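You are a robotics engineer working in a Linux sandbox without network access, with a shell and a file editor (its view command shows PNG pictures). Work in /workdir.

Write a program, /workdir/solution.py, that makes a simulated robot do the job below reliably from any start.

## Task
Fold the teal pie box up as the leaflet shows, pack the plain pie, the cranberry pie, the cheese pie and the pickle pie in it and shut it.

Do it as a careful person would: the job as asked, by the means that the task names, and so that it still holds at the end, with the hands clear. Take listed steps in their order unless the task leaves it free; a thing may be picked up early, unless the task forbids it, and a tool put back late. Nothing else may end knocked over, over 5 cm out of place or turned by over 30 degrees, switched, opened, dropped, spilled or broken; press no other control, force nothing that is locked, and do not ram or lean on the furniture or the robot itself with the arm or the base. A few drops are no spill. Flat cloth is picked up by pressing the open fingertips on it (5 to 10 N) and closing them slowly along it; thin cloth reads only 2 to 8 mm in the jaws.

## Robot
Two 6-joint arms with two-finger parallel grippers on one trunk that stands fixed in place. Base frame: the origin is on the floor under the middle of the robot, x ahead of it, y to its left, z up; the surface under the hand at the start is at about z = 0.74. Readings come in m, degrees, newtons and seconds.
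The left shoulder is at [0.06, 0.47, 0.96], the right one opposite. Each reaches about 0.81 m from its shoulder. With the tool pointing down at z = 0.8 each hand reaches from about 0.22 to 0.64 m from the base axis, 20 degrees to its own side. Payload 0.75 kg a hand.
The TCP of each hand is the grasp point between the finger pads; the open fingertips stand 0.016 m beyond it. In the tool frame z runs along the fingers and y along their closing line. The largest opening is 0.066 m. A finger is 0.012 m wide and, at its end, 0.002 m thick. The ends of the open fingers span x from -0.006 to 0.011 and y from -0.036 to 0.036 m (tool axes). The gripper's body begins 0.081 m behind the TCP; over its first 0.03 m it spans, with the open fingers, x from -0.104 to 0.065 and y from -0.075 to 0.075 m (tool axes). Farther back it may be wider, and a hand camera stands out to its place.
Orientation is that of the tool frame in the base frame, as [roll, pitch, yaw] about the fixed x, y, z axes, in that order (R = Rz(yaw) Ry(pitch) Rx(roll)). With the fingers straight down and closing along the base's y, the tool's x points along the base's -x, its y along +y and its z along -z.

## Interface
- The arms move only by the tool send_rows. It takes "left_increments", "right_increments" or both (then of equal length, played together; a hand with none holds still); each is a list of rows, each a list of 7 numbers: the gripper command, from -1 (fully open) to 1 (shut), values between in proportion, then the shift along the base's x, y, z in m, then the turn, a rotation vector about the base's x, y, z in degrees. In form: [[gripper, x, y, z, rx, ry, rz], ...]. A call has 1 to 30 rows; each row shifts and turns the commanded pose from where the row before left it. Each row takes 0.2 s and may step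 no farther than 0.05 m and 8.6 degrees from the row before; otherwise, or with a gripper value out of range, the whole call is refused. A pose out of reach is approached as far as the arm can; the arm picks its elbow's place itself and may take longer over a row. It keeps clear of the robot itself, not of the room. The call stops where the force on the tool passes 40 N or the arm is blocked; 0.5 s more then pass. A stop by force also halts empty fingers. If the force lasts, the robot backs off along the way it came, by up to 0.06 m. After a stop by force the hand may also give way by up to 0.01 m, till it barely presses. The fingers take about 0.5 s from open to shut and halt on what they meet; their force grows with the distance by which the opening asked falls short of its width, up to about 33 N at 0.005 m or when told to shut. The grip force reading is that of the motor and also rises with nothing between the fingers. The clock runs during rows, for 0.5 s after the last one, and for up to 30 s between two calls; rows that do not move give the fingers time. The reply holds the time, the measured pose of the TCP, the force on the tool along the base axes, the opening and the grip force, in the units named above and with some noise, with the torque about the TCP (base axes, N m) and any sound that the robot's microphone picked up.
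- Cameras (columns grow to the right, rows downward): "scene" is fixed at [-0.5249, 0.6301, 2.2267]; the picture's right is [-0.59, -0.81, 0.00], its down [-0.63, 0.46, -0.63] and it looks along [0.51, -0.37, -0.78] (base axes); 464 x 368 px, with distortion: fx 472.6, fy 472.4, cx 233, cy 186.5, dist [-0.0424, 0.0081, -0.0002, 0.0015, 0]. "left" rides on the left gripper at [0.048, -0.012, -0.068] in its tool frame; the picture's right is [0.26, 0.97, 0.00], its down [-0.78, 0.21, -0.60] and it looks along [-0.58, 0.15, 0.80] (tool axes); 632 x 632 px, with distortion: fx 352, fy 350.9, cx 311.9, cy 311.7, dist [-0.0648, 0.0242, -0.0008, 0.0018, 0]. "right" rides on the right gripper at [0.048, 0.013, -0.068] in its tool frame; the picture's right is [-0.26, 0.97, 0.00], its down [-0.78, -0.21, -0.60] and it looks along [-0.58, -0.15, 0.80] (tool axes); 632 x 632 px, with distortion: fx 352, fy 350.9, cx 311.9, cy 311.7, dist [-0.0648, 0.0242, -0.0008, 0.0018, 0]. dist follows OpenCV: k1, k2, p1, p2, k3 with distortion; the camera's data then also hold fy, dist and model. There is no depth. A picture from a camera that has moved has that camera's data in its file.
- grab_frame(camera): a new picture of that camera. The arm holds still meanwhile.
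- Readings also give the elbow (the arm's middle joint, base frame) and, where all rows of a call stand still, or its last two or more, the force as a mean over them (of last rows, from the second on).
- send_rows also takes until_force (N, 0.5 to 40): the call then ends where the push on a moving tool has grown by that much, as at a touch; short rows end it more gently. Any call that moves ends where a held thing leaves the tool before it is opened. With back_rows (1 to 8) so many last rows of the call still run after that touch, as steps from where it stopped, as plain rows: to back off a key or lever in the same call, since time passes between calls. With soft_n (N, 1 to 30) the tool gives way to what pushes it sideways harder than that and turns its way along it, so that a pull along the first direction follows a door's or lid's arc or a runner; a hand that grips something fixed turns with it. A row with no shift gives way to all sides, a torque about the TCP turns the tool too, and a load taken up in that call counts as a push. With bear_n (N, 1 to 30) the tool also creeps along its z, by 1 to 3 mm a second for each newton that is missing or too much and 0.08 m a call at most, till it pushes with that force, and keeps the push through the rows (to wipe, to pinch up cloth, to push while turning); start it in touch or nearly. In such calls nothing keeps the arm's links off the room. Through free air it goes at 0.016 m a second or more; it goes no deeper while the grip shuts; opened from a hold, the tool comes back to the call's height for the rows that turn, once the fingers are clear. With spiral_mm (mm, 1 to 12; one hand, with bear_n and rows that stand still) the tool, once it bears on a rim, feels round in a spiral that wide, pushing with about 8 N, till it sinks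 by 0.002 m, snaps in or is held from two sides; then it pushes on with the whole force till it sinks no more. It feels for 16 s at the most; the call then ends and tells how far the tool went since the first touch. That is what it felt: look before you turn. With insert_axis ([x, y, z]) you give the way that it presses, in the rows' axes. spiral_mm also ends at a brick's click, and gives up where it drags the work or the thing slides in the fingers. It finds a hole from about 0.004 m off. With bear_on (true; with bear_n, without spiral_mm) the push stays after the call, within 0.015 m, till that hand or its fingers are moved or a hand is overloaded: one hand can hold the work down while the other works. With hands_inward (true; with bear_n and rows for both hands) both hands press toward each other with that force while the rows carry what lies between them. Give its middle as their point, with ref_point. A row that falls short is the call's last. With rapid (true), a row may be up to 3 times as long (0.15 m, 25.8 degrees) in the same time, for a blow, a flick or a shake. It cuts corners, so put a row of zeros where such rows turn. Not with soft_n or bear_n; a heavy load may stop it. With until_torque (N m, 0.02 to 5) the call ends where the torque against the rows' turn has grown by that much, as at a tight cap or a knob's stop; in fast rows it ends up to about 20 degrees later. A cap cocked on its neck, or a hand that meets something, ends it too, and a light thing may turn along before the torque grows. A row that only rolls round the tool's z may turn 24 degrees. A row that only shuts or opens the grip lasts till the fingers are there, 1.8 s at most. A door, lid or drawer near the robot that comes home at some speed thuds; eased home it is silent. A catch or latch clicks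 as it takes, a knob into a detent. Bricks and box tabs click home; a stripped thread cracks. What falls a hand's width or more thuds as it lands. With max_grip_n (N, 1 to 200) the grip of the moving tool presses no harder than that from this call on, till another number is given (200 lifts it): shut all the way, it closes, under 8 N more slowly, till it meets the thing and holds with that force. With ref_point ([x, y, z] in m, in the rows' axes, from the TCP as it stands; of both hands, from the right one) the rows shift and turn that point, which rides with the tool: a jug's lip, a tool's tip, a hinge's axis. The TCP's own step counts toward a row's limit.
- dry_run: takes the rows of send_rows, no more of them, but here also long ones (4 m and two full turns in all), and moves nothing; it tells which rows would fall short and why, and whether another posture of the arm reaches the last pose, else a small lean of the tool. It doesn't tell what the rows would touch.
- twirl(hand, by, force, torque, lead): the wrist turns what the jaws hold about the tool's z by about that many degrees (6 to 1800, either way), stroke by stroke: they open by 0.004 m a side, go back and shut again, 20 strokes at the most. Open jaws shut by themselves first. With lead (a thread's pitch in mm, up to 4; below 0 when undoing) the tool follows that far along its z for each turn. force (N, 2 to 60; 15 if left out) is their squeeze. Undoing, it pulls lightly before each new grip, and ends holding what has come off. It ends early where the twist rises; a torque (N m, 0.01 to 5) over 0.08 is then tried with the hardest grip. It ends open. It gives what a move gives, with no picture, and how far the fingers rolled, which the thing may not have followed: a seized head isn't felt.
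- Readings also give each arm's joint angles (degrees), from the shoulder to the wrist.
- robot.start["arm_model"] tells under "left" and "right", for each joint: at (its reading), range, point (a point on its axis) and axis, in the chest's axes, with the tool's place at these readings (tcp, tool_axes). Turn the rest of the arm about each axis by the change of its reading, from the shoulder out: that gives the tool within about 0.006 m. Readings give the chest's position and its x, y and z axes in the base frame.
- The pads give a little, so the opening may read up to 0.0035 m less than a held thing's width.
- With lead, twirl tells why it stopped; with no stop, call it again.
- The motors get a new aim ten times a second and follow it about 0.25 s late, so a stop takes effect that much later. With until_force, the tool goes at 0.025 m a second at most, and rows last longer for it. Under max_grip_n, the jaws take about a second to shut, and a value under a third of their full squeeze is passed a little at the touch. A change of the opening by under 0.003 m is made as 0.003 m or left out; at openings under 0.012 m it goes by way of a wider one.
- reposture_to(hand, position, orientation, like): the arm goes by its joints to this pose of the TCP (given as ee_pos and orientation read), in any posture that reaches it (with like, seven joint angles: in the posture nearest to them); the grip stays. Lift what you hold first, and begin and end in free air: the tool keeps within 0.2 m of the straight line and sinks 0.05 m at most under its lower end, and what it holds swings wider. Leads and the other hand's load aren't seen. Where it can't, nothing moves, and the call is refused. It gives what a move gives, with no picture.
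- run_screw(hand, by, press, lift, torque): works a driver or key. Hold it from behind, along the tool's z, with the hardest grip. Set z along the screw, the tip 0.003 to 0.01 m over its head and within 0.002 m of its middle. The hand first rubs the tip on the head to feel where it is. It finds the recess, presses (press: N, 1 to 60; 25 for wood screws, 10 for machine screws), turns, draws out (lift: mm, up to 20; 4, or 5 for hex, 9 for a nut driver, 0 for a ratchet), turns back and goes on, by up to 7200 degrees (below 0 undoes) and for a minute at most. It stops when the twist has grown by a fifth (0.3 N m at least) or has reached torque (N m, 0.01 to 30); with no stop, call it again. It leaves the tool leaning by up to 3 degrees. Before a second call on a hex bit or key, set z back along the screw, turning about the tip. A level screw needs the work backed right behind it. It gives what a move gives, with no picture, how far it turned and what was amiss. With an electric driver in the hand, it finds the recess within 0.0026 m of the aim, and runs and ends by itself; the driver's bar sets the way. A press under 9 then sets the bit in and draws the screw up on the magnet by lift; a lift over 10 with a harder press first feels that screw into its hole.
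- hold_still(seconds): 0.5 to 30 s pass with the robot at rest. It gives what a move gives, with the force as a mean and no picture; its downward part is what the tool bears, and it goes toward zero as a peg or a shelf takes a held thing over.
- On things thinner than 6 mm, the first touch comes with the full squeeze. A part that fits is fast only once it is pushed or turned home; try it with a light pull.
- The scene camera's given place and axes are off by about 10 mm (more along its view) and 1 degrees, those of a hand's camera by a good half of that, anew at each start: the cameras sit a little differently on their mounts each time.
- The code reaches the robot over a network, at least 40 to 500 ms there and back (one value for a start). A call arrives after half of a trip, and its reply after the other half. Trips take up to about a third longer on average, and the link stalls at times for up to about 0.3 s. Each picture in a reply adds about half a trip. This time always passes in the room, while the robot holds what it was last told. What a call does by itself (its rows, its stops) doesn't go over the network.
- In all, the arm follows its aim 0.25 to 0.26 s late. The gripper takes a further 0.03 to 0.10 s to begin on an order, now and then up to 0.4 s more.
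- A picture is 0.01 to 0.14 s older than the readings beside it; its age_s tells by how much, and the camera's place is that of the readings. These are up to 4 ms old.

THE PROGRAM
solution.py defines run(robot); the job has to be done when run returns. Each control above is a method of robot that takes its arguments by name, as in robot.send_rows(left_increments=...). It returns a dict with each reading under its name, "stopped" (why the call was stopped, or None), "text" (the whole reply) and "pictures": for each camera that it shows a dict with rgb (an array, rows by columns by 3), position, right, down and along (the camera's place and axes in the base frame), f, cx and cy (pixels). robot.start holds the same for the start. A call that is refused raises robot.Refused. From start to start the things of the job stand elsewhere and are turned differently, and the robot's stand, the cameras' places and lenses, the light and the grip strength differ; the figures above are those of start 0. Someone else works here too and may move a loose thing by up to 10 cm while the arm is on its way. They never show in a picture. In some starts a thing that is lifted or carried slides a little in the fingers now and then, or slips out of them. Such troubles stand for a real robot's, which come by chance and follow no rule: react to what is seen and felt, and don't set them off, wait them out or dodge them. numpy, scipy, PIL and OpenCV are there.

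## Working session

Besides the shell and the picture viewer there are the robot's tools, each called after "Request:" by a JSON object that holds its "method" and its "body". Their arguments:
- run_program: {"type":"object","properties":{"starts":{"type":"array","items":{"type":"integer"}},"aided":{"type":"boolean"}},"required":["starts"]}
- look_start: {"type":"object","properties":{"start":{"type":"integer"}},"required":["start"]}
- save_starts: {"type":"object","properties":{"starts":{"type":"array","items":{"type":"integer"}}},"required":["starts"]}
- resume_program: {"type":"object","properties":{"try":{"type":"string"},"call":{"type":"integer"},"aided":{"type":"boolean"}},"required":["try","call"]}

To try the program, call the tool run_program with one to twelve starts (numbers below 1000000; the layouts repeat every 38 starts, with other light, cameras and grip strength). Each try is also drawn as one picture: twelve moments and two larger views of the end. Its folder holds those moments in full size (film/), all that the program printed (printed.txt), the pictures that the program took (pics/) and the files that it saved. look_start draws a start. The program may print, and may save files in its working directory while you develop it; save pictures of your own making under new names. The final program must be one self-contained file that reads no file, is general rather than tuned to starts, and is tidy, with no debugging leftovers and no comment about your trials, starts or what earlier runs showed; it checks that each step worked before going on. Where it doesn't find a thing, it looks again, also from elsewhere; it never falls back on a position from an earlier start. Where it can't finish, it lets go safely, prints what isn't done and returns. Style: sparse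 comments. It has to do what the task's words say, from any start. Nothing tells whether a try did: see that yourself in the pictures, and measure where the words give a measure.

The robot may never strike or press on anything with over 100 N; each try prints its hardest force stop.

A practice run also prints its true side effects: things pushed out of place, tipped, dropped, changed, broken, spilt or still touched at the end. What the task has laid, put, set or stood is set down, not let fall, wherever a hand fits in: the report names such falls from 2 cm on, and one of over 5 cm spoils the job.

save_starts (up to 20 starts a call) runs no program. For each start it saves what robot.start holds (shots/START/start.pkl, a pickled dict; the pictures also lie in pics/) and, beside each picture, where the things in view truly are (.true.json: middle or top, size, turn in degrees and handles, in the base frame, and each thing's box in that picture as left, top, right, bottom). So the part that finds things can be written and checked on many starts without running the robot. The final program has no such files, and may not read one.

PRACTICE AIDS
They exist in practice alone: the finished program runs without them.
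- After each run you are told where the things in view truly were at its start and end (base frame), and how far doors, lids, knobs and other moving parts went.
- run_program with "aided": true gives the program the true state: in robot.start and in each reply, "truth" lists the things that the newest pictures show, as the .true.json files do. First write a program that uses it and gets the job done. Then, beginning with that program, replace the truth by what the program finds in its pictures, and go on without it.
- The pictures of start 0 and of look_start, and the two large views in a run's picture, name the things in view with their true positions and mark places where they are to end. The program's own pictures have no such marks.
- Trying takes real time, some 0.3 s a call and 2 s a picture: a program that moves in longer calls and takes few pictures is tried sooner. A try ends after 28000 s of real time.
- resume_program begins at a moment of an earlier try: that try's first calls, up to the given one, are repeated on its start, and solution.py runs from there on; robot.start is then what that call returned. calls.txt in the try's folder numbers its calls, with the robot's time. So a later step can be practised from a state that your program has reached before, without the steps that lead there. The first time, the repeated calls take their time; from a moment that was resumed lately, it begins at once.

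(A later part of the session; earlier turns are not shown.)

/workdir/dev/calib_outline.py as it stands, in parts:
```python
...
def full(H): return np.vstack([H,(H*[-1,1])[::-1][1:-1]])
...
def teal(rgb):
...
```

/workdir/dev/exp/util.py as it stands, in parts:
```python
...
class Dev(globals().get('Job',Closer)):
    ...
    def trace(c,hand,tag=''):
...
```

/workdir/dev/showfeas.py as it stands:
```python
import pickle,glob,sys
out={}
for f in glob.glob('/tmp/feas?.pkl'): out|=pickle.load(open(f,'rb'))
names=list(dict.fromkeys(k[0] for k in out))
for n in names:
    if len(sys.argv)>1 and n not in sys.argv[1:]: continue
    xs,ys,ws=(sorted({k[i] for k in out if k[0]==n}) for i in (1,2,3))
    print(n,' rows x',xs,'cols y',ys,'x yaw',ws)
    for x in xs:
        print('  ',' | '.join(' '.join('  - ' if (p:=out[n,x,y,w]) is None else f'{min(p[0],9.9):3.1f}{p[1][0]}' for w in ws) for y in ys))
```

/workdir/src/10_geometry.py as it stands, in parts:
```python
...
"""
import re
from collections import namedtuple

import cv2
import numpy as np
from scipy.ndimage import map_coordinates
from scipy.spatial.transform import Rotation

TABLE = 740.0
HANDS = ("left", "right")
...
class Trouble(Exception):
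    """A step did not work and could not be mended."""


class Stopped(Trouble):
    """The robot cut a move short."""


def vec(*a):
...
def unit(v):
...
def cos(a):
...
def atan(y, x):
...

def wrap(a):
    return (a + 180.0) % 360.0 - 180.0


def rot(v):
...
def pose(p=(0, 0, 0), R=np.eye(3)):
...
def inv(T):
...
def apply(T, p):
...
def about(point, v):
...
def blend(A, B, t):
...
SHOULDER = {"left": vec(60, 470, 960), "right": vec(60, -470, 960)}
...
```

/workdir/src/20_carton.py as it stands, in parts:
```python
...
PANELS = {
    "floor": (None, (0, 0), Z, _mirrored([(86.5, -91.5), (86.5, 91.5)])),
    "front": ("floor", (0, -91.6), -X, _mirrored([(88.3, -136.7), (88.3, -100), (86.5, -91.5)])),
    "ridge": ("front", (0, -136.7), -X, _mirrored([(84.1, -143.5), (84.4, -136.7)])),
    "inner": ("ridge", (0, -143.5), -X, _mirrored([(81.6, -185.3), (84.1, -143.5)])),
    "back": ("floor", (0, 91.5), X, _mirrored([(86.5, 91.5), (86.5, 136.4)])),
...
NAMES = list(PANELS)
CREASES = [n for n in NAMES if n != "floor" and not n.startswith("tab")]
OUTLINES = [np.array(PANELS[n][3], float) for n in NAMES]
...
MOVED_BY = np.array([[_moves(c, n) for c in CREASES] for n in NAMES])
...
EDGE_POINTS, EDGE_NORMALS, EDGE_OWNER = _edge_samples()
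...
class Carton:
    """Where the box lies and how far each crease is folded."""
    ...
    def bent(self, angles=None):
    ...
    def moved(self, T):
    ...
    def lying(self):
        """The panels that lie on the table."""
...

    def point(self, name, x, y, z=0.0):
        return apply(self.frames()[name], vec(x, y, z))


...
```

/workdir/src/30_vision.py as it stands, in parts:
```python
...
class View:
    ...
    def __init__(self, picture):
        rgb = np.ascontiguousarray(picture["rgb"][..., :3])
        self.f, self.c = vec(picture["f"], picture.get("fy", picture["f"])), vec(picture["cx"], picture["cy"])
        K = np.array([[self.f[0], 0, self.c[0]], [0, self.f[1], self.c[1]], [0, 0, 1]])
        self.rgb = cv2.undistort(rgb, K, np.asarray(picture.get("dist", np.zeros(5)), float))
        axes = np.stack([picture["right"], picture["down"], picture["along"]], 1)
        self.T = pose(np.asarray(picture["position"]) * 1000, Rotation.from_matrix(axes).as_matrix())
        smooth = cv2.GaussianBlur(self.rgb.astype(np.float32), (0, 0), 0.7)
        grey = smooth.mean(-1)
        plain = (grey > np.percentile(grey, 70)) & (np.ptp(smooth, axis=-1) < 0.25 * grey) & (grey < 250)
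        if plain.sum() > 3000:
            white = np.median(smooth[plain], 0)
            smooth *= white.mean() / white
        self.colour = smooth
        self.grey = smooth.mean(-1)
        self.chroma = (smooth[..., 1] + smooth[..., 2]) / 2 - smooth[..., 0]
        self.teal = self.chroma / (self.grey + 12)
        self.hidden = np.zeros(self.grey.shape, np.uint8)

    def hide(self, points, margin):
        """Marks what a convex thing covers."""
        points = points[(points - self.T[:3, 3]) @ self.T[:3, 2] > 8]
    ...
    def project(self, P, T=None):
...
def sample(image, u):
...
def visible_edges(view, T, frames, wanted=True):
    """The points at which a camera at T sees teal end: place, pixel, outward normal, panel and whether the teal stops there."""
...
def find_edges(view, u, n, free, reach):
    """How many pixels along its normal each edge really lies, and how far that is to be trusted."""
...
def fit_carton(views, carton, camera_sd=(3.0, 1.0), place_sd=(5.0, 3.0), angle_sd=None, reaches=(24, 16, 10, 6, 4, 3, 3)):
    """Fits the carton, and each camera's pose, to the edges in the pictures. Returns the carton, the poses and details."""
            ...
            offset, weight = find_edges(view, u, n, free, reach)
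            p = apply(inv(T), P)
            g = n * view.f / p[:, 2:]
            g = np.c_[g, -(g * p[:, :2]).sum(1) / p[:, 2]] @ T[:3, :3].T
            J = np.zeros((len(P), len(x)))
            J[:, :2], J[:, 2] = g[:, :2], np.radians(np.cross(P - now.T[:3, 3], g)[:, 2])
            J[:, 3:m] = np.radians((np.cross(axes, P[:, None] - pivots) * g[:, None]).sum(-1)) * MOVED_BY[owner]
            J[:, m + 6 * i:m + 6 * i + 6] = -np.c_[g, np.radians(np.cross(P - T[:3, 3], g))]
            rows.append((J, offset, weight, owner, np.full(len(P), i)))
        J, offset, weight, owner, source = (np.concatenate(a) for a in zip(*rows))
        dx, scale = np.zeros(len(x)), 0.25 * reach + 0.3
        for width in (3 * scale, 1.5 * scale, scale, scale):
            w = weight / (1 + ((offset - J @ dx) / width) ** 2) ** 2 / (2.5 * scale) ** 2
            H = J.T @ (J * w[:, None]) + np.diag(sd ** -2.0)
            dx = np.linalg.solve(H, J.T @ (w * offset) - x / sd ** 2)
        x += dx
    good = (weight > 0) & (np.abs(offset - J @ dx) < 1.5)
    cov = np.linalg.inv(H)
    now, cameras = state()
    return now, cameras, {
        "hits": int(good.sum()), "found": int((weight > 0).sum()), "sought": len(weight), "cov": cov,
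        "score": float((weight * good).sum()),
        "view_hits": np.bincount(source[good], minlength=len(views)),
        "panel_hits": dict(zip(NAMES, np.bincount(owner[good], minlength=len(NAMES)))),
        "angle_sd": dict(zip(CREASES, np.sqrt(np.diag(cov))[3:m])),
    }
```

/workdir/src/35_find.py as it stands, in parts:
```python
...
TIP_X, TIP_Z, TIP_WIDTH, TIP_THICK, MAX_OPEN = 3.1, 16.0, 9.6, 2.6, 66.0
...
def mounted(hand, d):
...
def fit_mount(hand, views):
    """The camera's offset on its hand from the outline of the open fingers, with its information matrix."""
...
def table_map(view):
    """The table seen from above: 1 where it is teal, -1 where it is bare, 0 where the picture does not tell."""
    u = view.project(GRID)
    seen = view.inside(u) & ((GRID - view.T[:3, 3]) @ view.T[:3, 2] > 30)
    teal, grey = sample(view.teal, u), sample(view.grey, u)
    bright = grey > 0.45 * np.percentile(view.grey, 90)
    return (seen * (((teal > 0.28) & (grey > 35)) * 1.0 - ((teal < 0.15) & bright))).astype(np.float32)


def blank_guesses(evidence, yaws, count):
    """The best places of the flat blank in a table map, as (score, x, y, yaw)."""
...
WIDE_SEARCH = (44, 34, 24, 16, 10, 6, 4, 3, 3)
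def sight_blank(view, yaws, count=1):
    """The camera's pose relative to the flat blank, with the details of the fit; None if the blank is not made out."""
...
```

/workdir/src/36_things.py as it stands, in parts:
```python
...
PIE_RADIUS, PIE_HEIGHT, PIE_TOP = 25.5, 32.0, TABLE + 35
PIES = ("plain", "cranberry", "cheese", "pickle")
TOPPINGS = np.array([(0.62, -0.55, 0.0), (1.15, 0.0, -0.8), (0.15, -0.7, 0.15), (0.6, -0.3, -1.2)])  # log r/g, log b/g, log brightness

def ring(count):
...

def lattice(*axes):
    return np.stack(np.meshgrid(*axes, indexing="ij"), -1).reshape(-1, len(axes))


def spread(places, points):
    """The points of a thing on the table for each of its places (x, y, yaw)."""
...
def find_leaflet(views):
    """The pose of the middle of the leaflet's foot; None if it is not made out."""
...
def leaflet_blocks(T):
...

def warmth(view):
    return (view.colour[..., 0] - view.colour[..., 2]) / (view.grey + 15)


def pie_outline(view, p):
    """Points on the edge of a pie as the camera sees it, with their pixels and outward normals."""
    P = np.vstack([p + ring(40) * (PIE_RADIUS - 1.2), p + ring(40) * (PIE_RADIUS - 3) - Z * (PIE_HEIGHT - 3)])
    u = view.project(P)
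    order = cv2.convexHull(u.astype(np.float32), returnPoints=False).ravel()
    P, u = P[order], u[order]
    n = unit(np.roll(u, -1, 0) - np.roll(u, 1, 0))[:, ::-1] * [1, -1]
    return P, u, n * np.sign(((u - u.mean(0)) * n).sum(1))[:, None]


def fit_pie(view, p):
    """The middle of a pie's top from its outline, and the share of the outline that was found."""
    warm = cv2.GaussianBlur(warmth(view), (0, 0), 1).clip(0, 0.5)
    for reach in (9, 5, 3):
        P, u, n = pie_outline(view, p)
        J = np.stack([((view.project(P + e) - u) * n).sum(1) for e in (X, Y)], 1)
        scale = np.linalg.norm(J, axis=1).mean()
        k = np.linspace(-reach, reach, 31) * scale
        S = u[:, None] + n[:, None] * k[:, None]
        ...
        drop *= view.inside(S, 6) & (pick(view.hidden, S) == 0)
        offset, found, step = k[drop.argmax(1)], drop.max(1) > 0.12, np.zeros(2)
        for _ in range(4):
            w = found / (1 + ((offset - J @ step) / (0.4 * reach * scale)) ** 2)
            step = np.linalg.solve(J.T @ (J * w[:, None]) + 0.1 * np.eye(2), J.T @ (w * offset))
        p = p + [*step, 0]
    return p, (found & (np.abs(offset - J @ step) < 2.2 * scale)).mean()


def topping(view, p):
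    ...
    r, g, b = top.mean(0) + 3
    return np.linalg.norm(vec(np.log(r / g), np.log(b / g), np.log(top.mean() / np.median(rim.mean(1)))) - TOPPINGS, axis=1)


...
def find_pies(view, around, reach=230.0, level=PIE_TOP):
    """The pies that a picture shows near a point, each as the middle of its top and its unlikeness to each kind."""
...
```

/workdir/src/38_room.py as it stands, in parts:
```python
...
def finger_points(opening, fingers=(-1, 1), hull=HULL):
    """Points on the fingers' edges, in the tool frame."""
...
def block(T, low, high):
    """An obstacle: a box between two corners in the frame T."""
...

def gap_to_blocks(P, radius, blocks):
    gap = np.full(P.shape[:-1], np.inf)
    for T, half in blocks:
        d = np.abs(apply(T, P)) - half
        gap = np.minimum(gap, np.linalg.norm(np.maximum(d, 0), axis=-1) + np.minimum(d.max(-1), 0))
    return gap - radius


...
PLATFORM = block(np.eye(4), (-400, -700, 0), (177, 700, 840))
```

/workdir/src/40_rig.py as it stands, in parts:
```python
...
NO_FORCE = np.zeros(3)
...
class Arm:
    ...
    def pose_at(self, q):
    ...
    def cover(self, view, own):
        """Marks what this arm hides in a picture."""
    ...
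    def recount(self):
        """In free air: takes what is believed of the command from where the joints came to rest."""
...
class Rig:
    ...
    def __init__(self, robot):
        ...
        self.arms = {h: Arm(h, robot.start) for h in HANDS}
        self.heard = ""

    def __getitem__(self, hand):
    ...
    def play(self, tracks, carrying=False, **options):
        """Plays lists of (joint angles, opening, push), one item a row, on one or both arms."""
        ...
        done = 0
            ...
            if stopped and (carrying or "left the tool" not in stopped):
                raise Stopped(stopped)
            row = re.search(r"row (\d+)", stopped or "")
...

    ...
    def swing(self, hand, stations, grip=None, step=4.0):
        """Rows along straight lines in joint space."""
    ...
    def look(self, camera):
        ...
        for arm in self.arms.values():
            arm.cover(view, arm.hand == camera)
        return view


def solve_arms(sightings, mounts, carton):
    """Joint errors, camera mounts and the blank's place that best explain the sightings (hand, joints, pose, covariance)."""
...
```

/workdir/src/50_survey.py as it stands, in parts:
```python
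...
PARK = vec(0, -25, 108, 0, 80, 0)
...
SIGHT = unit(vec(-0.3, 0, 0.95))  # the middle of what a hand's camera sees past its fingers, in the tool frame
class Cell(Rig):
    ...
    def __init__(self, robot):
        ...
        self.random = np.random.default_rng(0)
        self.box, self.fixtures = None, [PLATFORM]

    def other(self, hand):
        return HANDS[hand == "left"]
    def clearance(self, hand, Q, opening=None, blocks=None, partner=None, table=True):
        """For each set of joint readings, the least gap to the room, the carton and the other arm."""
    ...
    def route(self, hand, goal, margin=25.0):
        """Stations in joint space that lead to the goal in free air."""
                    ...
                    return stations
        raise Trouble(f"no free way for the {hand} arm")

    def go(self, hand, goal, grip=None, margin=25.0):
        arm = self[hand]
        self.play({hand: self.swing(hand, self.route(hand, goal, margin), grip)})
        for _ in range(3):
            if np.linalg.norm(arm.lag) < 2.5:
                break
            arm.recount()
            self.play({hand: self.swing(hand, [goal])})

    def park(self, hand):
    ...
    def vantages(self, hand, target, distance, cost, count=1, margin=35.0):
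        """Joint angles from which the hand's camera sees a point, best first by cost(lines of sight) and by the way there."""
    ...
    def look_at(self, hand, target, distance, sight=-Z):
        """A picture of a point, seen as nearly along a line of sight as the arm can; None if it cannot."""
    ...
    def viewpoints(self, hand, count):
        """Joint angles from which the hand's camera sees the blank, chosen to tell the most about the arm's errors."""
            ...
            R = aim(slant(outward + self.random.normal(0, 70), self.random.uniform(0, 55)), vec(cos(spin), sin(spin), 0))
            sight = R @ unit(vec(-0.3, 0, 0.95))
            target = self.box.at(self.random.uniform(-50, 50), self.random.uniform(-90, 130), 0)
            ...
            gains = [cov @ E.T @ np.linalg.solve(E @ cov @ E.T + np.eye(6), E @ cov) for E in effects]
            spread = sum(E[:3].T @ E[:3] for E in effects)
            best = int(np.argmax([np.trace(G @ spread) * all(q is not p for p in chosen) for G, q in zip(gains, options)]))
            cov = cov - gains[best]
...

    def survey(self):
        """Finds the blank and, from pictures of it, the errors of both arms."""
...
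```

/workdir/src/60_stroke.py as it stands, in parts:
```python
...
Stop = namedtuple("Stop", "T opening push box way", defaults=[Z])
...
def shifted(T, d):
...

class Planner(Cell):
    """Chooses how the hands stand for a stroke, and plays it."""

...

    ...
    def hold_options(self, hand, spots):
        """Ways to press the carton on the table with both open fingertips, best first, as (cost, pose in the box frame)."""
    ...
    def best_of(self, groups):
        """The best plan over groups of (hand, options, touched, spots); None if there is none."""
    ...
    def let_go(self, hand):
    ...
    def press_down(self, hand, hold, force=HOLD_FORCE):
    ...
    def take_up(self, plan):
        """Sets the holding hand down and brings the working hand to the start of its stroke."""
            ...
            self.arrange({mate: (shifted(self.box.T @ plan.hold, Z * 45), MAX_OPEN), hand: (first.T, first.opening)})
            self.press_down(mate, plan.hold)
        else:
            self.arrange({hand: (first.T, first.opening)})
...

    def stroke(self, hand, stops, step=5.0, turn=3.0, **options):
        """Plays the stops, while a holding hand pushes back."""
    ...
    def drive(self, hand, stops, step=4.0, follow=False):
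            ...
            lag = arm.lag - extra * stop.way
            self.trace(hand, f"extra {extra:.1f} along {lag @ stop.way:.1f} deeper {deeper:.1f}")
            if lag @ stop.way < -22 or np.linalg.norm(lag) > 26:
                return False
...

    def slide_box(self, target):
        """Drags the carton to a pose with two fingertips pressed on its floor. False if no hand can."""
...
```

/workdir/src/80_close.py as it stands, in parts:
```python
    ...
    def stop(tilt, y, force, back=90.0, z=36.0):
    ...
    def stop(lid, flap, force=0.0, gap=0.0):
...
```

View /workdir/view/m.png

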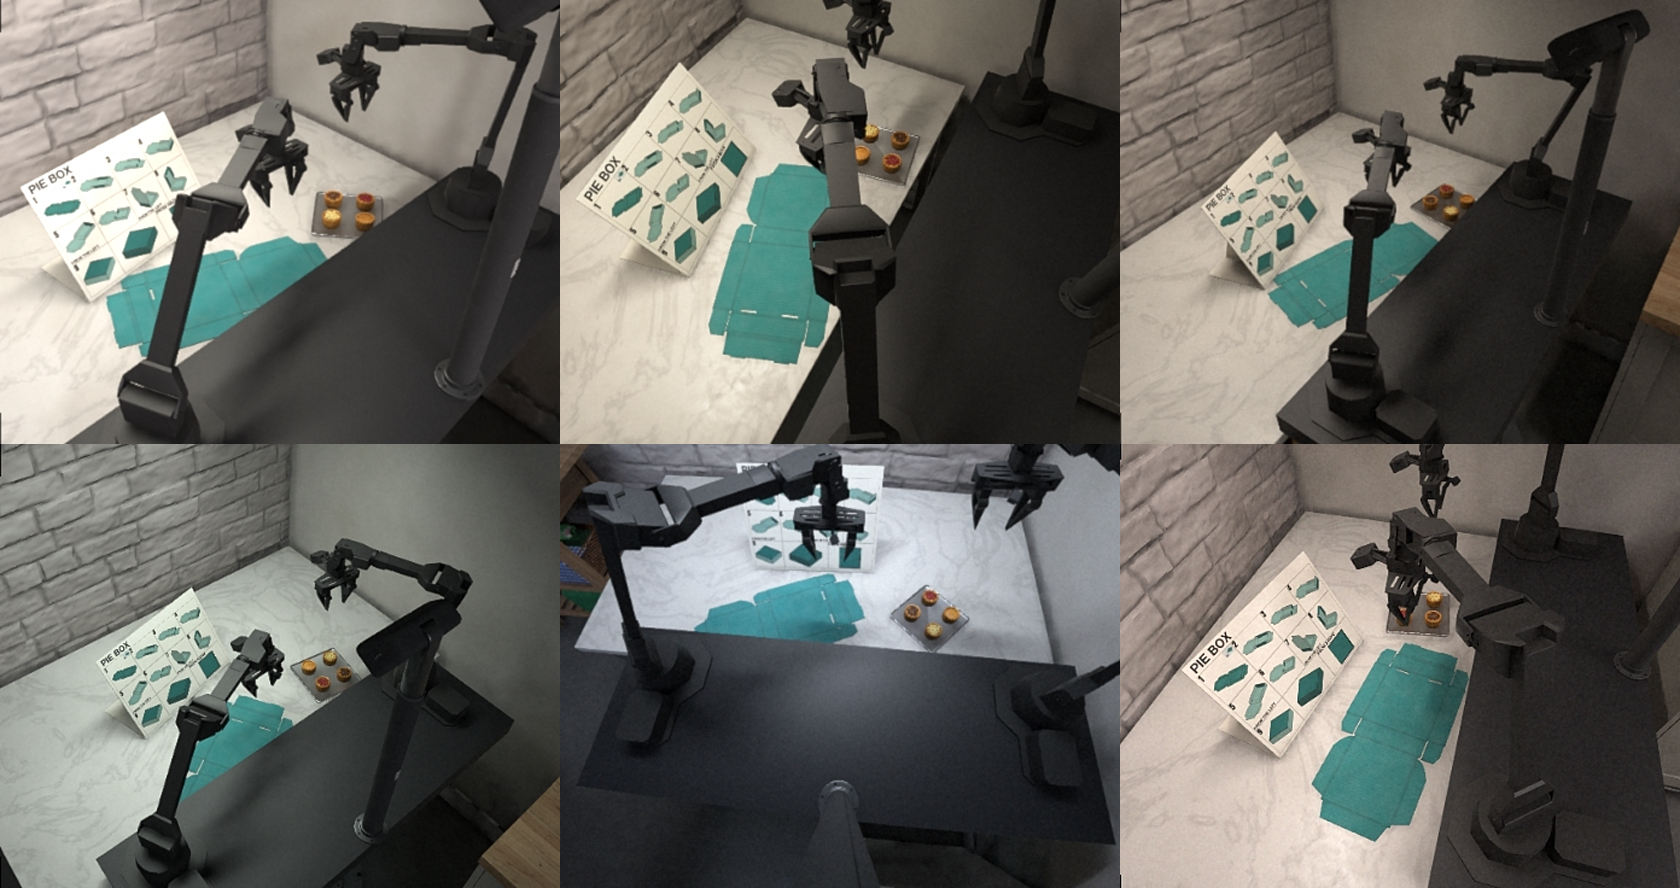

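```bash
cd /workdir && python3 - <<'E'
s=open('src/30_vision.py').read()
s=s.replace('''        self.hidden = np.zeros(self.grey.shape, np.uint8)
''','''        self.hidden = np.zeros(self.grey.shape, np.uint8)
        bare = (self.teal < 0.15) & (self.grey > 0.45 * np.percentile(self.grey, 90))
        self.card = ((self.teal > 0.28) & (self.grey > 35)).astype(np.float32) - bare
''')
s+='''

def cover_score(view, T, frames):
    """The teal less the bare table that the panels would cover in a picture, in hundreds of pixels."""
    mask = np.zeros(view.card[::4, ::4].shape, np.uint8)
    for F, outline in zip(frames, OUTLINES):
        P = outline @ F[:3, :2].T + F[:3, 3]
        if ((P - T[:3, 3]) @ T[:3, 2]).min() > 10:
            cv2.fillPoly(mask, [np.round(view.project(P, T) * 4).astype(np.int32)], 1, shift=4)
    return view.card[::4, ::4][mask > view.hidden[::4, ::4]].sum() * 0.16


def likeness(views, cameras, carton, crease):
    """How well the panels that a crease carries match the pictures."""
    frames, score = np.array(list(carton.frames().values())), 0.0
    for view, T in zip(views, cameras):
        _, u, n, _, free = visible_edges(view, T, frames, MOVED_BY[EDGE_OWNER, CREASES.index(crease)])
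        offset, weight = find_edges(view, u, n, free, 5)
        score += (weight * (1 - (offset / 7) ** 2)).sum() - 0.35 * free.sum() + 0.5 * cover_score(view, T, frames)
    return score


def measure(views, carton, doubts):
    """Fits the carton after seeking the angle of each doubtful crease within its range. Returns the carton and details."""
    slack = {name: 4.0 if abs(angle) > 1 or name in doubts else 0.3 for name, angle in carton.angles.items()}
    fitted, cameras, _ = fit_carton(views, carton, (1.5, 0.4), (8.0, 4.0), slack | dict.fromkeys(doubts, 12.0), WIDE_SEARCH)
    fitted = fitted.bent({name: carton.angles[name] for name in doubts})
    for _ in range(min(len(doubts), 2)):
        for crease, (low, high) in doubts.items():
            now, children = fitted.angles, [c for c in doubts if PANELS[c][0] == crease and PANELS[c][2] @ PANELS[crease][2] > 0.9]
            shapes = [fitted.bent({crease: a}) for a in np.arange(low, high + 1, 3.0)]
            shapes += [fitted.bent({crease: now[crease] + d, c: now[c] - d}) for c in children for d in np.arange(-30, 31, 4.0)
                       if low <= now[crease] + d <= high and doubts[c][0] <= now[c] - d <= doubts[c][1]]
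            fitted = max(shapes, key=lambda shape: likeness(views, cameras, shape, crease))
    fitted, _, info = fit_carton(views, fitted, (1.5, 0.4), (4.0, 2.0), slack, (10, 8, 6, 4, 3, 3))
    return fitted, info


def search_carton(views, carton):
    """The place within some 12 cm at which the carton's shape covers the most teal."""
    for step, turn, count in ((24.0, 12.0, 5), (7.0, 3.0, 2)):
        ks = np.arange(-count, count + 1)
        frames = np.array(list(carton.frames().values()))
        moves = [pose((x, y, 0)) @ about(carton.T[:3, 3], Z * yaw) for x, y, yaw in lattice(ks * step, ks * step, np.arange(-3, 4) * turn)]
        carton = carton.moved(max(moves, key=lambda M: sum(cover_score(v, v.T, M @ frames) for v in views)) @ carton.T)
    return carton
'''
s=s.replace('''        "score": float((weight * good).sum()),
        "view_hits": np.bincount(source[good], minlength=len(views)),
        "panel_hits": dict(zip(NAMES, np.bincount(owner[good], minlength=len(NAMES)))),
''','''        "share": good[free].sum() / max(free.sum(), 1), "free": int(free.sum()),
        "crease_hits": dict(zip(CREASES, MOVED_BY[owner[good]].sum(0))),
''').replace("rows.append((J, offset, weight, owner, np.full(len(P), i)))","rows.append((J, offset, weight, owner, free))").replace("J, offset, weight, owner, source = ","J, offset, weight, owner, free = ")
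open('src/30_vision.py','w').write(s)

s=open('src/35_find.py').read()
s=s.replace('''    teal, grey = sample(view.teal, u), sample(view.grey, u)
    bright = grey > 0.45 * np.percentile(view.grey, 90)
    return (seen * (((teal > 0.28) & (grey > 35)) * 1.0 - ((teal < 0.15) & bright))).astype(np.float32)
''','''    return seen * sample(view.card, u)
''')
open('src/35_find.py','w').write(s)

s=open('src/36_things.py').read()
lat='''def lattice(*axes):
    return np.stack(np.meshgrid(*axes, indexing="ij"), -1).reshape(-1, len(axes))


'''
s=s.replace(lat,'')
s=s.replace("TOPPINGS = np.array([(0.62, -0.55, 0.0), (1.15, 0.0, -0.8), (0.15, -0.7, 0.15), (0.6, -0.3, -1.2)])","TOPPINGS = np.array([(0.3, -0.45, 0.2), (0.85, 0.0, -0.5), (0.12, -0.45, 0.25), (0.3, -0.22, -0.65)])")
s=s.replace('''def fit_pie(view, p):
    """The middle of a pie's top from its outline, and the share of the outline that was found."""
    warm = cv2.GaussianBlur(warmth(view), (0, 0), 1).clip(0, 0.5)
    for reach in (9, 5, 3):
        P, u, n = pie_outline(view, p)
        J = np.stack([((view.project(P + e) - u) * n).sum(1) for e in (X, Y)], 1)
        scale = np.linalg.norm(J, axis=1).mean()
''','''def fit_pie(view, p, level_sd=0.1):
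    """The middle of a pie's top from its outline, and the share of the outline that was found."""
    warm, level = cv2.GaussianBlur(warmth(view), (0, 0), 1).clip(0, 0.5), p[2]
    prior = np.diag([0.1, 0.1, 30 / level_sd ** 2])
    for reach in (9, 5, 3):
        P, u, n = pie_outline(view, p)
        J = np.stack([((view.project(P + e) - u) * n).sum(1) for e in (X, Y, Z)], 1)
        scale = np.linalg.norm(J[:, :2], axis=1).mean()
''').replace('''drop.max(1) > 0.12, np.zeros(2)''','''drop.max(1) > 0.12, np.zeros(3)''').replace('''            step = np.linalg.solve(J.T @ (J * w[:, None]) + 0.1 * np.eye(2), J.T @ (w * offset))
        p = p + [*step, 0]
''','''            step = np.linalg.solve(J.T @ (J * w[:, None]) + prior, J.T @ (w * offset) - prior @ Z * (p[2] - level))
        p = p + step
''').replace('''- TOPPINGS, axis=1)''','''- TOPPINGS, axis=1) ** 2''')
open('src/36_things.py','w').write(s)
s=open('src/10_geometry.py').read()
s=s.replace('def wrap(a):',lat+'def wrap(a):').replace('from scipy.ndimage import map_coordinates\n','from scipy.ndimage import map_coordinates\nfrom scipy.optimize import linear_sum_assignment\n')
open('src/10_geometry.py','w').write(s)

s=open('src/38_room.py').read()
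s=s.replace('''def gap_to_blocks(P, radius, blocks):
    gap = np.full(P.shape[:-1], np.inf)
    for T, half in blocks:
        d = np.abs(apply(T, P)) - half
''','''def pie_block(top):
    """An upright cylinder."""
    return pose(Z * PIE_HEIGHT / 2 - top), vec(PIE_RADIUS, PIE_HEIGHT / 2)


def gap_to_blocks(P, radius, blocks):
    gap = np.full(P.shape[:-1], np.inf)
    for T, half in blocks:
        p = np.abs(apply(T, P))
        d = (p if len(half) == 3 else np.stack([np.hypot(p[..., 0], p[..., 1]), p[..., 2]], -1)) - half
''')
open('src/38_room.py','w').write(s)
E
cat /tmp/feas?.txt | tr '\n' ' '; python3 dev/showfeas.py; python3 - <<'E'
import pickle
D=pickle.load(open('/tmp/D.pkl','rb')); print(type(D),len(D)); 
x=D[0] if isinstance(D,list) else next(iter(D.items())); print([type(a) for a in x])
E
```

```text
nip- 0.38 hook- 1.28 nip+ 0.92 nip-  rows x [300, 350, 400] cols y [-200, -140, -80] x yaw [-25, 0, 25]
   2.2l   -    -  | 2.3l   -  4.9r | 2.5l   -  3.2r
   1.1l   -    -  | 1.0l   -    -  | 1.2l   -  3.1r
   1.1l 1.4l 2.1r | 1.0l 1.5l 2.0r | 1.3l 1.5r 2.0r
hook-  rows x [300, 350, 400] cols y [-200, -140, -80] x yaw [-25, 0, 25]
     -    -    -  |   -    -    -  |   -    -    - 
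   2.4l   -    -  | 2.2l   -  3.9r | 2.6l   -  3.1r
   2.2l 7.8r 2.8r | 1.4l 2.6l 2.3r | 1.4l 2.6l 2.3r
nip+  rows x [300, 350, 400] cols y [-200, -140, -80] x yaw [-25, 0, 25]
   1.2r 1.3r 1.5l | 1.1r 1.7r 1.2l | 1.5r 1.7l 1.1l
   1.4r 1.5r 1.7l | 1.5r 2.3r 1.3l | 1.3r 2.2r 1.2l
   1.9r 2.5r 1.9l | 2.0r 3.0r 1.6l | 1.6r 2.9l 1.2l
<class 'dict'> 6
[<class 'int'>, <class 'dict'>]
```

```bash
cd /workdir && python3 - <<'E'
s=open('src/50_survey.py').read()
s=s.replace('''        self.box, self.fixtures = None, [PLATFORM]

''','''        self.box, self.things, self.pies, self.table_edge = None, [], {}, 0.0

    @property
    def fixtures(self):
        return [PLATFORM] + self.things + [pie_block(top) for top in self.pies.values()]

''')
s=s.replace('''        raise Trouble(f"no free way for the {hand} arm")

    def go(self, hand, goal, grip=None, margin=25.0):
        arm = self[hand]
        self.play({hand: self.swing(hand, self.route(hand, goal, margin), grip)})
        for _ in range(3):
            if np.linalg.norm(arm.lag) < 2.5:
                break
            arm.recount()
            self.play({hand: self.swing(hand, [goal])})
''','''        raise Astray(f"no free way for the {hand} arm")

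    def home_in(self, hand, within=2.5, **options):
        """In free air: closes what gap is left to the hand's goal."""
        arm = self[hand]
        goal = arm.aimed
        for _ in range(3):
            if np.linalg.norm(arm.lag) < within:
                break
            arm.recount()
            self.play({hand: self.swing(hand, [goal])}, **options)

    def go(self, hand, goal, grip=None, margin=25.0):
        self.play({hand: self.swing(hand, self.route(hand, goal, margin), grip)})
        self.home_in(hand)
''')
s=s.replace("sight = R @ unit(vec(-0.3, 0, 0.95))","sight = R @ SIGHT").replace("            spread = sum(E[:3].T @ E[:3] for E in effects)\n","            weights = sum(E[:3].T @ E[:3] for E in effects)\n").replace("G @ spread","G @ weights")
i=s.index('    def survey(self):')
s=s[:i]+'''    def calibrate(self):
        """Finds the blank and, from pictures of it, the errors of both arms. False if it was not made out well enough."""
        first = {name: self.look(name) for name in ("scene", *HANDS)}
        guess = blank_guesses(sum(table_map(v) for v in first.values()), np.arange(-180, 180, 4.0), 1)[0]
        self.box = Carton(*guess[1:])
        self.things = [block(np.eye(4), (500, -700, 0), (900, 700, 1000))]
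        sightings, mounts = [], {}
        for hand in HANDS:
            views = [first[hand]]
            for q in self.viewpoints(hand, 6):
                self.go(hand, q, MAX_OPEN, margin=45)
                views.append(self.look(hand))
                seen = sight_blank(views[-1], self.box.yaw + np.arange(-12, 13, 4.0))
                if seen:
                    relative, _, info = seen
                    sightings.append((hand, self[hand].joints, relative, info["cov"][-6:, -6:]))
            mounts[hand] = fit_mount(hand, views)
            self.go(hand, PARK, margin=45)
        if any(sum(s[0] == hand for s in sightings) < 4 for hand in HANDS):
            return False
        arms, self.box, misses = solve_arms(sightings, mounts, self.box)
        for hand, (errors, mount) in arms.items():
            self[hand].errors, self[hand].mount = errors, mounted(hand, mount)
        self.table_edge = self.box.outline()[:, 0].min()
        return (misses > 12).sum() <= 1

    def seek_leaflet(self):
        """The leaflet's stand as obstacles; a wall behind the blank if it is not made out."""
        views = [self.look("scene")]
        views[0].T = fit_carton(views, self.box, (12.0, 1.2), (0.01, 0.01), reaches=(16, 10, 6, 4, 3, 3))[1][0]
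        for hand in HANDS:
            target = self.box.T[:3, 3] + vec(250, 0, 120)
            views += filter(None, [self.look_at(hand, target, 420, vec(1, -SHOULDER[hand][1] / 2000, -0.9))])
            self.park(hand)
            foot = find_leaflet(views)
            if foot is not None:
                return leaflet_blocks(foot)
        return leaflet_blocks(pose((self.box.outline()[:, 0].max() + 10, self.box.T[1, 3], TABLE)))

    def seek_pies(self, kinds, spots):
        """Looks round the spots until it has found the pies of the given kinds. False if it does not."""
        others = [top for kind, top in self.pies.items() if kind not in kinds]
        for spot in spots:
            hand = min(HANDS, key=lambda h: np.linalg.norm(SHOULDER[h] - spot) + 150 * (h == "left"))
            self.park(self.other(hand))
            for distance in (350, 280):
                view = self.look_at(hand, spot, distance)
                found = [f for f in find_pies(view, spot) if all(np.linalg.norm(f[0] - top) > 25 for top in others)] if view else []
                if not found:
                    break
                spot = np.mean([top for top, _ in found], 0)
            if len(found) >= len(kinds):
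                pairs = linear_sum_assignment([[unlike[PIES.index(kind)] for _, unlike in found] for kind in kinds])
                self.pies |= {kinds[i]: found[j][0] for i, j in zip(*pairs)}
                return True
        return False

    def survey(self):
        if not (self.calibrate() or self.calibrate()):
            raise Trouble("the blank was not found")
        self.things = self.seek_leaflet()
        if not self.seek_pies(PIES, [vec(x, y, PIE_TOP) for y in (-260, -420, -100, 450, 150) for x in (400, 280, 520)]):
            raise Trouble("the pies were not found")
        self.things.append(tray_block(np.array(list(self.pies.values()))))
'''
open('src/50_survey.py','w').write(s)

s=open('src/10_geometry.py').read()
s=s.replace('''    """A step did not work and could not be mended."""


class Stopped(Trouble):
    """The robot cut a move short."""
''','''    """A step did not work and could not be mended."""


class Astray(Trouble):
    """A move was cut short, or things are not as expected: the step has to be begun anew."""
''').replace("import re\n","import copy\nimport re\n")
open('src/10_geometry.py','w').write(s)
s=open('src/40_rig.py').read()
s=s.replace("raise Stopped(stopped)","raise Astray(stopped)")
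open('src/40_rig.py','w').write(s)

s=open('src/20_carton.py').read()
s=s.replace('''    def point(self, name, x, y, z=0.0):''','''    def outline(self):
        """Points along the edges of all panels."""
        F = np.array(list(self.frames().values()))[EDGE_OWNER[::3]]
        return np.einsum("nij,nj->ni", F[:, :3, :3], EDGE_POINTS[::3]) + F[:, :3, 3]

    def point(self, name, x, y, z=0.0):''')
open('src/20_carton.py','w').write(s)

s=open('src/36_things.py').read()
s=s.replace('''def warmth(view):''','''def tray_block(tops):
    """The tray under the pies, which stand on it in a square."""
    middle = vec(*tops.mean(0)[:2], TABLE)
    corners = (tops - middle)[:, :2] @ [1, 1j]
    if np.ptp(np.abs(corners)) > 12:
        return block(pose(middle), (-140, -140, 0), (140, 140, 9))
    return block(pose(middle, rot(Z * (np.angle((corners ** 4).sum(), deg=True) / 4 + 45))), (-97, -97, 0), (97, 97, 9))


def warmth(view):''')
s=s.replace('''def pie_outline(view, p):
    """Points on the edge of a pie as the camera sees it, with their pixels and outward normals."""
    P = np.vstack([p + ring(40) * (PIE_RADIUS - 1.2), p + ring(40) * (PIE_RADIUS - 3) - Z * (PIE_HEIGHT - 3)])
''','''PIE_RIMS = np.vstack([ring(40) * (PIE_RADIUS - 1.2), ring(40) * (PIE_RADIUS - 3) - Z * (PIE_HEIGHT - 3)])


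def pie_outline(view, p):
    """Points on the edge of a pie as the camera sees it, with their pixels and outward normals."""
    P = p + PIE_RIMS
''')
open('src/36_things.py','w').write(s)

open('src/55_watch.py','w').write('''# ---------------------------------------------------------------- keeping an eye on the carton

class Watcher(Cell):
    """Follows the carton's place and shape with the hands' cameras."""

    def __init__(self, robot):
        super().__init__(robot)
        self.wary = True

    def carton_view(self, view):
        for top in self.pies.values():
            if top[2] > PIE_TOP - 3 or np.linalg.norm((top - self.box.T[:3, 3])[:2]) < 90:
                view.hide(top + PIE_RIMS, 4)
        return view

    def observe(self, hand, view=None):
        """Corrects the carton's place from where the hand stands."""
        slack = {name: 2.5 for name, angle in self.box.angles.items() if abs(angle) > 1}
        box, _, info = fit_carton([self.carton_view(view or self.look(hand))], self.box, (1.0, 0.2), (8.0, 4.0), slack, WIDE_SEARCH)
        if info["hits"] > 25 and info["share"] > 0.4:
            self.box = box
        elif info["free"] > 50 and self.wary:
            raise Astray("the carton is not where it was")

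    def insight(self, hand, q, doubts):
        """How much a picture from the joint angles q would tell about each doubtful crease and about the carton's place."""
        arm, view = self[hand], copy.copy(self.last_views[hand])
        view.T, view.hidden = arm.pose_at(q) @ arm.mount, np.zeros_like(view.hidden)
        for finger in (-1, 1):
            view.hide(apply(arm.pose_at(q), finger_points(MAX_OPEN, (finger,))), 5)
        self[self.other(hand)].cover(view, False)
        frames = self.box.frames()
        P, u, n, owner, free = visible_edges(self.carton_view(view), view.T, np.array(list(frames.values())))
        told, weight = [], np.where(free, 1.0, 0.15)
        for crease in doubts:
            turn = frames[crease] @ about(vec(*PANELS[crease][1], 0), PANELS[crease][2]) @ inv(frames[crease])
            shift = ((view.project(apply(turn, P)) - u) * n).sum(1).clip(-1, 1)
            told.append((weight * shift ** 2)[owner == NAMES.index(crease)].sum())
        return np.array(told + [weight[~MOVED_BY[owner][:, [CREASES.index(c) for c in doubts]].any(1)].sum() / 10])

    def inspect(self, hand, doubts, least=1):
        """Measures the carton from good viewpoints; doubts gives the range in which to seek the angle of each crease."""
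        target = np.mean([self.box.point(name, *OUTLINES[NAMES.index(name)].mean(0)) for name in (*doubts, "floor")], 0)
        distance = 300 if {"lid", "flap"} & set(doubts) or not doubts else 240
        options = [(q, self.insight(hand, q, doubts))
                   for q in self.vantages(hand, target, distance, lambda sights: 3 * (sights[:, 2] + 0.8) ** 2, 12)]
        views, told, box, info = [], 0.5, self.box, {"share": 0}
        while options and len(views) < 3:
            q, gain = options.pop(int(np.argmax([np.log(told + gain).mean() - np.abs(q - self[hand].aimed).max() / 250
                                                 for q, gain in options])))
            self.go(hand, q, MAX_OPEN)
            views.append(self.carton_view(self.look(hand)))
            told = told + gain
            box, info = measure(views, self.box, doubts)
            if info["share"] < 0.5:
                box, info = max((box, info), measure(views, search_carton(views, self.box), doubts), key=lambda fit: fit[1]["hits"])
            if len(views) >= least and info["share"] > 0.6 and \\
                    all(info["crease_hits"][c] >= 8 and info["angle_sd"][c] < 2 for c in doubts):
                break
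        if info["share"] < 0.45:
            raise Astray("the carton was not made out")
        self.box = box
''')
s=open('src/40_rig.py').read()
s=s.replace('''        self.heard = ""
''','''        self.heard, self.last_views = "", {}
''').replace('''            arm.cover(view, arm.hand == camera)
        return view''','''            arm.cover(view, arm.hand == camera)
        self.last_views[camera] = view
        return view''')
open('src/40_rig.py','w').write(s)

s=open('src/60_stroke.py').read()
s=s.replace("class Planner(Cell):","class Planner(Watcher):")
s=s.replace('''            self.press_down(mate, plan.hold)
''','''            self.observe(mate)
            self.press_down(mate, plan.hold)
''')
s=s.replace('''            self.trace(hand, f"extra {extra:.1f} along {lag @ stop.way:.1f} deeper {deeper:.1f}")
''','')
i=s.index('    def slide_box(self, target):')
s=s[:i]+'''    def back_off(self, hand):
        """Lets go of whatever the hand holds or touches and draws back along the fingers."""
        arm = self[hand]
        if hand in self.holding:
            self.let_go(hand)
        elif self.clearance(hand, arm.joints, arm.opening)[0] < 12:
            opening = min(arm.opening + 18, MAX_OPEN) if arm.opening > arm.grip + 1 else arm.grip
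            self.stroke(hand, [Stop(arm.T, opening, NO_FORCE, None)] * 3 + [Stop(arm.T @ pose(-Z * 50), opening, NO_FORCE, None)])

    def leeway(self, box):
        """How far a carton lies within bounds: on the table, off the other things and, where it stands up, off the platform."""
        P = box.outline()
        return min(gap_to_blocks(P, 0, self.things + [pie_block(top) for top in self.pies.values()]).min() - 20,
                   P[P[:, 2] > TABLE + 20, 0].min(initial=np.inf) - 190, P[:, 0].min() - 60, box.T[0, 3] - self.table_edge - 75)

    def places(self, spots):
        """Poses to which the carton may be slid, those nearest to one of the spots (x, y, yaw) first."""
        here, scale = vec(*self.box.T[:2, 3], self.box.yaw), vec(35, 60, 13)
        if cos(here[2]) < 0:
            spots = [(x, -y, 180 - yaw) for x, y, yaw in spots]
        grid = lattice(np.arange(280, 501, 15.0), np.arange(-200, 261, 20.0), np.arange(-32, 33, 8.0) + 180 * (cos(here[2]) < 0))

        def apart(a, b):
            return np.linalg.norm(np.c_[(a - b)[:, :2], wrap((a - b)[:, 2])] / scale, axis=1)

        tried, least = here[None], min(self.leeway(self.box), 0)
        for place in grid[np.argsort(np.min([apart(grid, spot) for spot in spots], 0) + 0.1 * apart(grid, here))]:
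            box = self.box.moved(Carton(*place).T)
            if apart(tried, place).min() > 0.75 and self.leeway(box) >= 0 and \\
                    all(self.leeway(box.moved(blend(self.box.T, box.T, t))) >= least - 8 for t in (0.25, 0.5, 0.75)):
                tried = np.vstack([tried, place])
                yield box

    def situate(self, planner, spots, good):
        """A plan for a stroke. Where the best one costs more than good, the carton is first slid to a better place."""
        plan, here, better = planner(), self.box, []
        bar = plan.cost - 0.35 if plan else np.inf
        if plan is None or plan.cost > good + 0.35:
            for count, self.box in enumerate(list(islice(self.places(spots), 30))):
                trial = planner()
                if trial and trial.cost < bar:
                    better, bar = [self.box.T] + better, trial.cost
                if bar < good + 0.08 * count:
                    break
            self.box = here
        if any(self.slide_box(T) for T in better):
            plan = planner()
        if plan is None:
            raise Astray("no way to reach the carton")
        return plan

    def slide_box(self, target):
        """Drags the carton to a pose with two fingertips pressed on its floor. False if no hand can."""
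        def stops(box, hold):
            shapes = [box.moved(blend(box.T, target, t)) for t in np.linspace(0, 1, 5)]
            force = -12 * Z + 3.6 * unit(target[:3, 3] - box.T[:3, 3])
            return [Stop(shifted(box.T @ hold, Z * 45), MAX_OPEN, NO_FORCE, box)] + \\
                [Stop(b.T @ hold, MAX_OPEN, force, b) for b in shapes] + \\
                [Stop(shifted(target @ hold, Z * 45), MAX_OPEN, NO_FORCE, shapes[-1])]

        spots = [(np.hypot(x, y) / 100, vec(x, y)) for x in (-30, 0, 30) for y in (-40, 0, 40)]
        plan = self.best_of([(h, [(k, 0, lambda box, hold=hold: stops(box, hold)) for k, hold in self.hold_options(h, spots)],
                              self.box.lying(), None, 40) for h in HANDS])
        if plan is None:
            return False
        hand, mate = plan.hand, self.other(plan.hand)
        self.let_go(mate)
        self.park(mate)
        path = self.begin(plan)
        hold = inv(self.box.T) @ path[1].T
        self.press_down(hand, hold, 12)
        self.stroke(hand, path[1:-1], step=6, turn=1.5)
        for _ in range(2):
            self.stroke(hand, [path[-2]._replace(T=shifted(self[hand].goal, (path[-2].T - self[hand].T)[:3, 3] * [1, 1, 0]))])
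        reached = self[hand].T @ inv(hold)
        self.box = self.box.moved(Carton(*reached[:2, 3], atan(reached[1, 0], reached[0, 0])).T)
        self.let_go(hand)
        self.inspect(hand, {})
        return True

    def begin(self, plan):
        """Gets ready for a stroke, looks where the carton is and returns the stops."""
        self.take_up(plan)
        self.observe(plan.hand)
        return plan.stops(self.box)
'''
open('src/60_stroke.py','w').write(s)
s=open('src/10_geometry.py').read()
s=s.replace("from collections import namedtuple\n","from collections import namedtuple\nfrom itertools import islice\n")
open('src/10_geometry.py','w').write(s)
E
cat /tmp/feas?.txt | tr '\n' ' '; python3 dev/showfeas.py hook+ hook-2 fear- fear+ fnip fhook roll bear- bear+
```

```text
nip- 0.38 hook- 1.28 hook-2 1.87 fear- 0.46 fnip 0.35 roll 0.83 bear+ 0.46 nip+ 0.92 hook+ 3.26 flap 4.98 hook-2  rows x [300, 350, 400] cols y [-200, -140, -80] x yaw [-25, 0, 25]
     -    -    -  |   -    -    -  |   -    -    - 
   2.6l   -    -  | 3.0l   -  5.2r | 3.2l   -  3.3r
   2.3l   -  3.8r | 1.5l 3.4l 2.8r | 2.0l 3.2l 2.7r
fear-  rows x [300, 350, 400] cols y [-200, -140, -80] x yaw [-25, 0, 25]
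     -    -  1.7r |   -    -  1.6r |   -    -  1.5r
     -  2.7r 1.6r |   -  2.3r 1.4r |   -  1.8r 1.3r
   2.6r 1.8r 1.5r | 1.5r 1.4r 1.3r | 1.4r 1.2r 1.2r
fnip  rows x [300, 350, 400] cols y [-200, -140, -80] x yaw [-25, 0, 25]
   2.0r 1.4r 1.4r | 1.5r 1.2r 1.1r | 1.4r 1.0r 0.9r
   3.1r 1.5r 1.4r | 1.7r 1.1r 1.1r | 1.4r 1.1r 0.9r
     -  2.4r 1.9r | 1.8r 1.4r 1.2r | 1.4r 1.2r 1.0r
roll  rows x [300, 350, 400] cols y [-200, -140, -80] x yaw [-25, 0, 25]
   1.6r 1.1r 0.9r | 1.4r 0.9r 0.7r | 1.4r 0.8r 0.6r
   2.0r 1.2r 1.0r | 1.3r 0.9r 0.7r | 1.1r 0.7r 0.6r
   3.6r 1.3r 1.1r | 1.7r 1.0r 0.8r | 1.4r 0.7r 0.7r
bear+  rows x [300, 350, 400] cols y [-200, -140, -80] x yaw [-25, 0, 25]
     -  2.2l 1.7l |   -  1.4l 1.2l | 2.0l 1.1l 1.0l
     -  3.4l 1.8l |   -  1.8l 1.3l |   -  1.2l 1.0l
     -    -  2.4l |   -  2.7l 1.5l |   -  1.6l 1.1l
hook+  rows x [300, 350, 400] cols y [-200, -140, -80] x yaw [-25, 0, 25]
   1.4r 1.8r 2.4l | 1.2r 1.7r 1.9l | 1.3r 1.8r 1.5l
   1.6r 1.8r 2.4r | 1.4r 1.8r 2.0l | 1.3r 1.8r 1.6l
   1.9r 2.5r 3.7r | 1.6r 2.6r 2.7l | 1.5r 2.6r 1.9l
```

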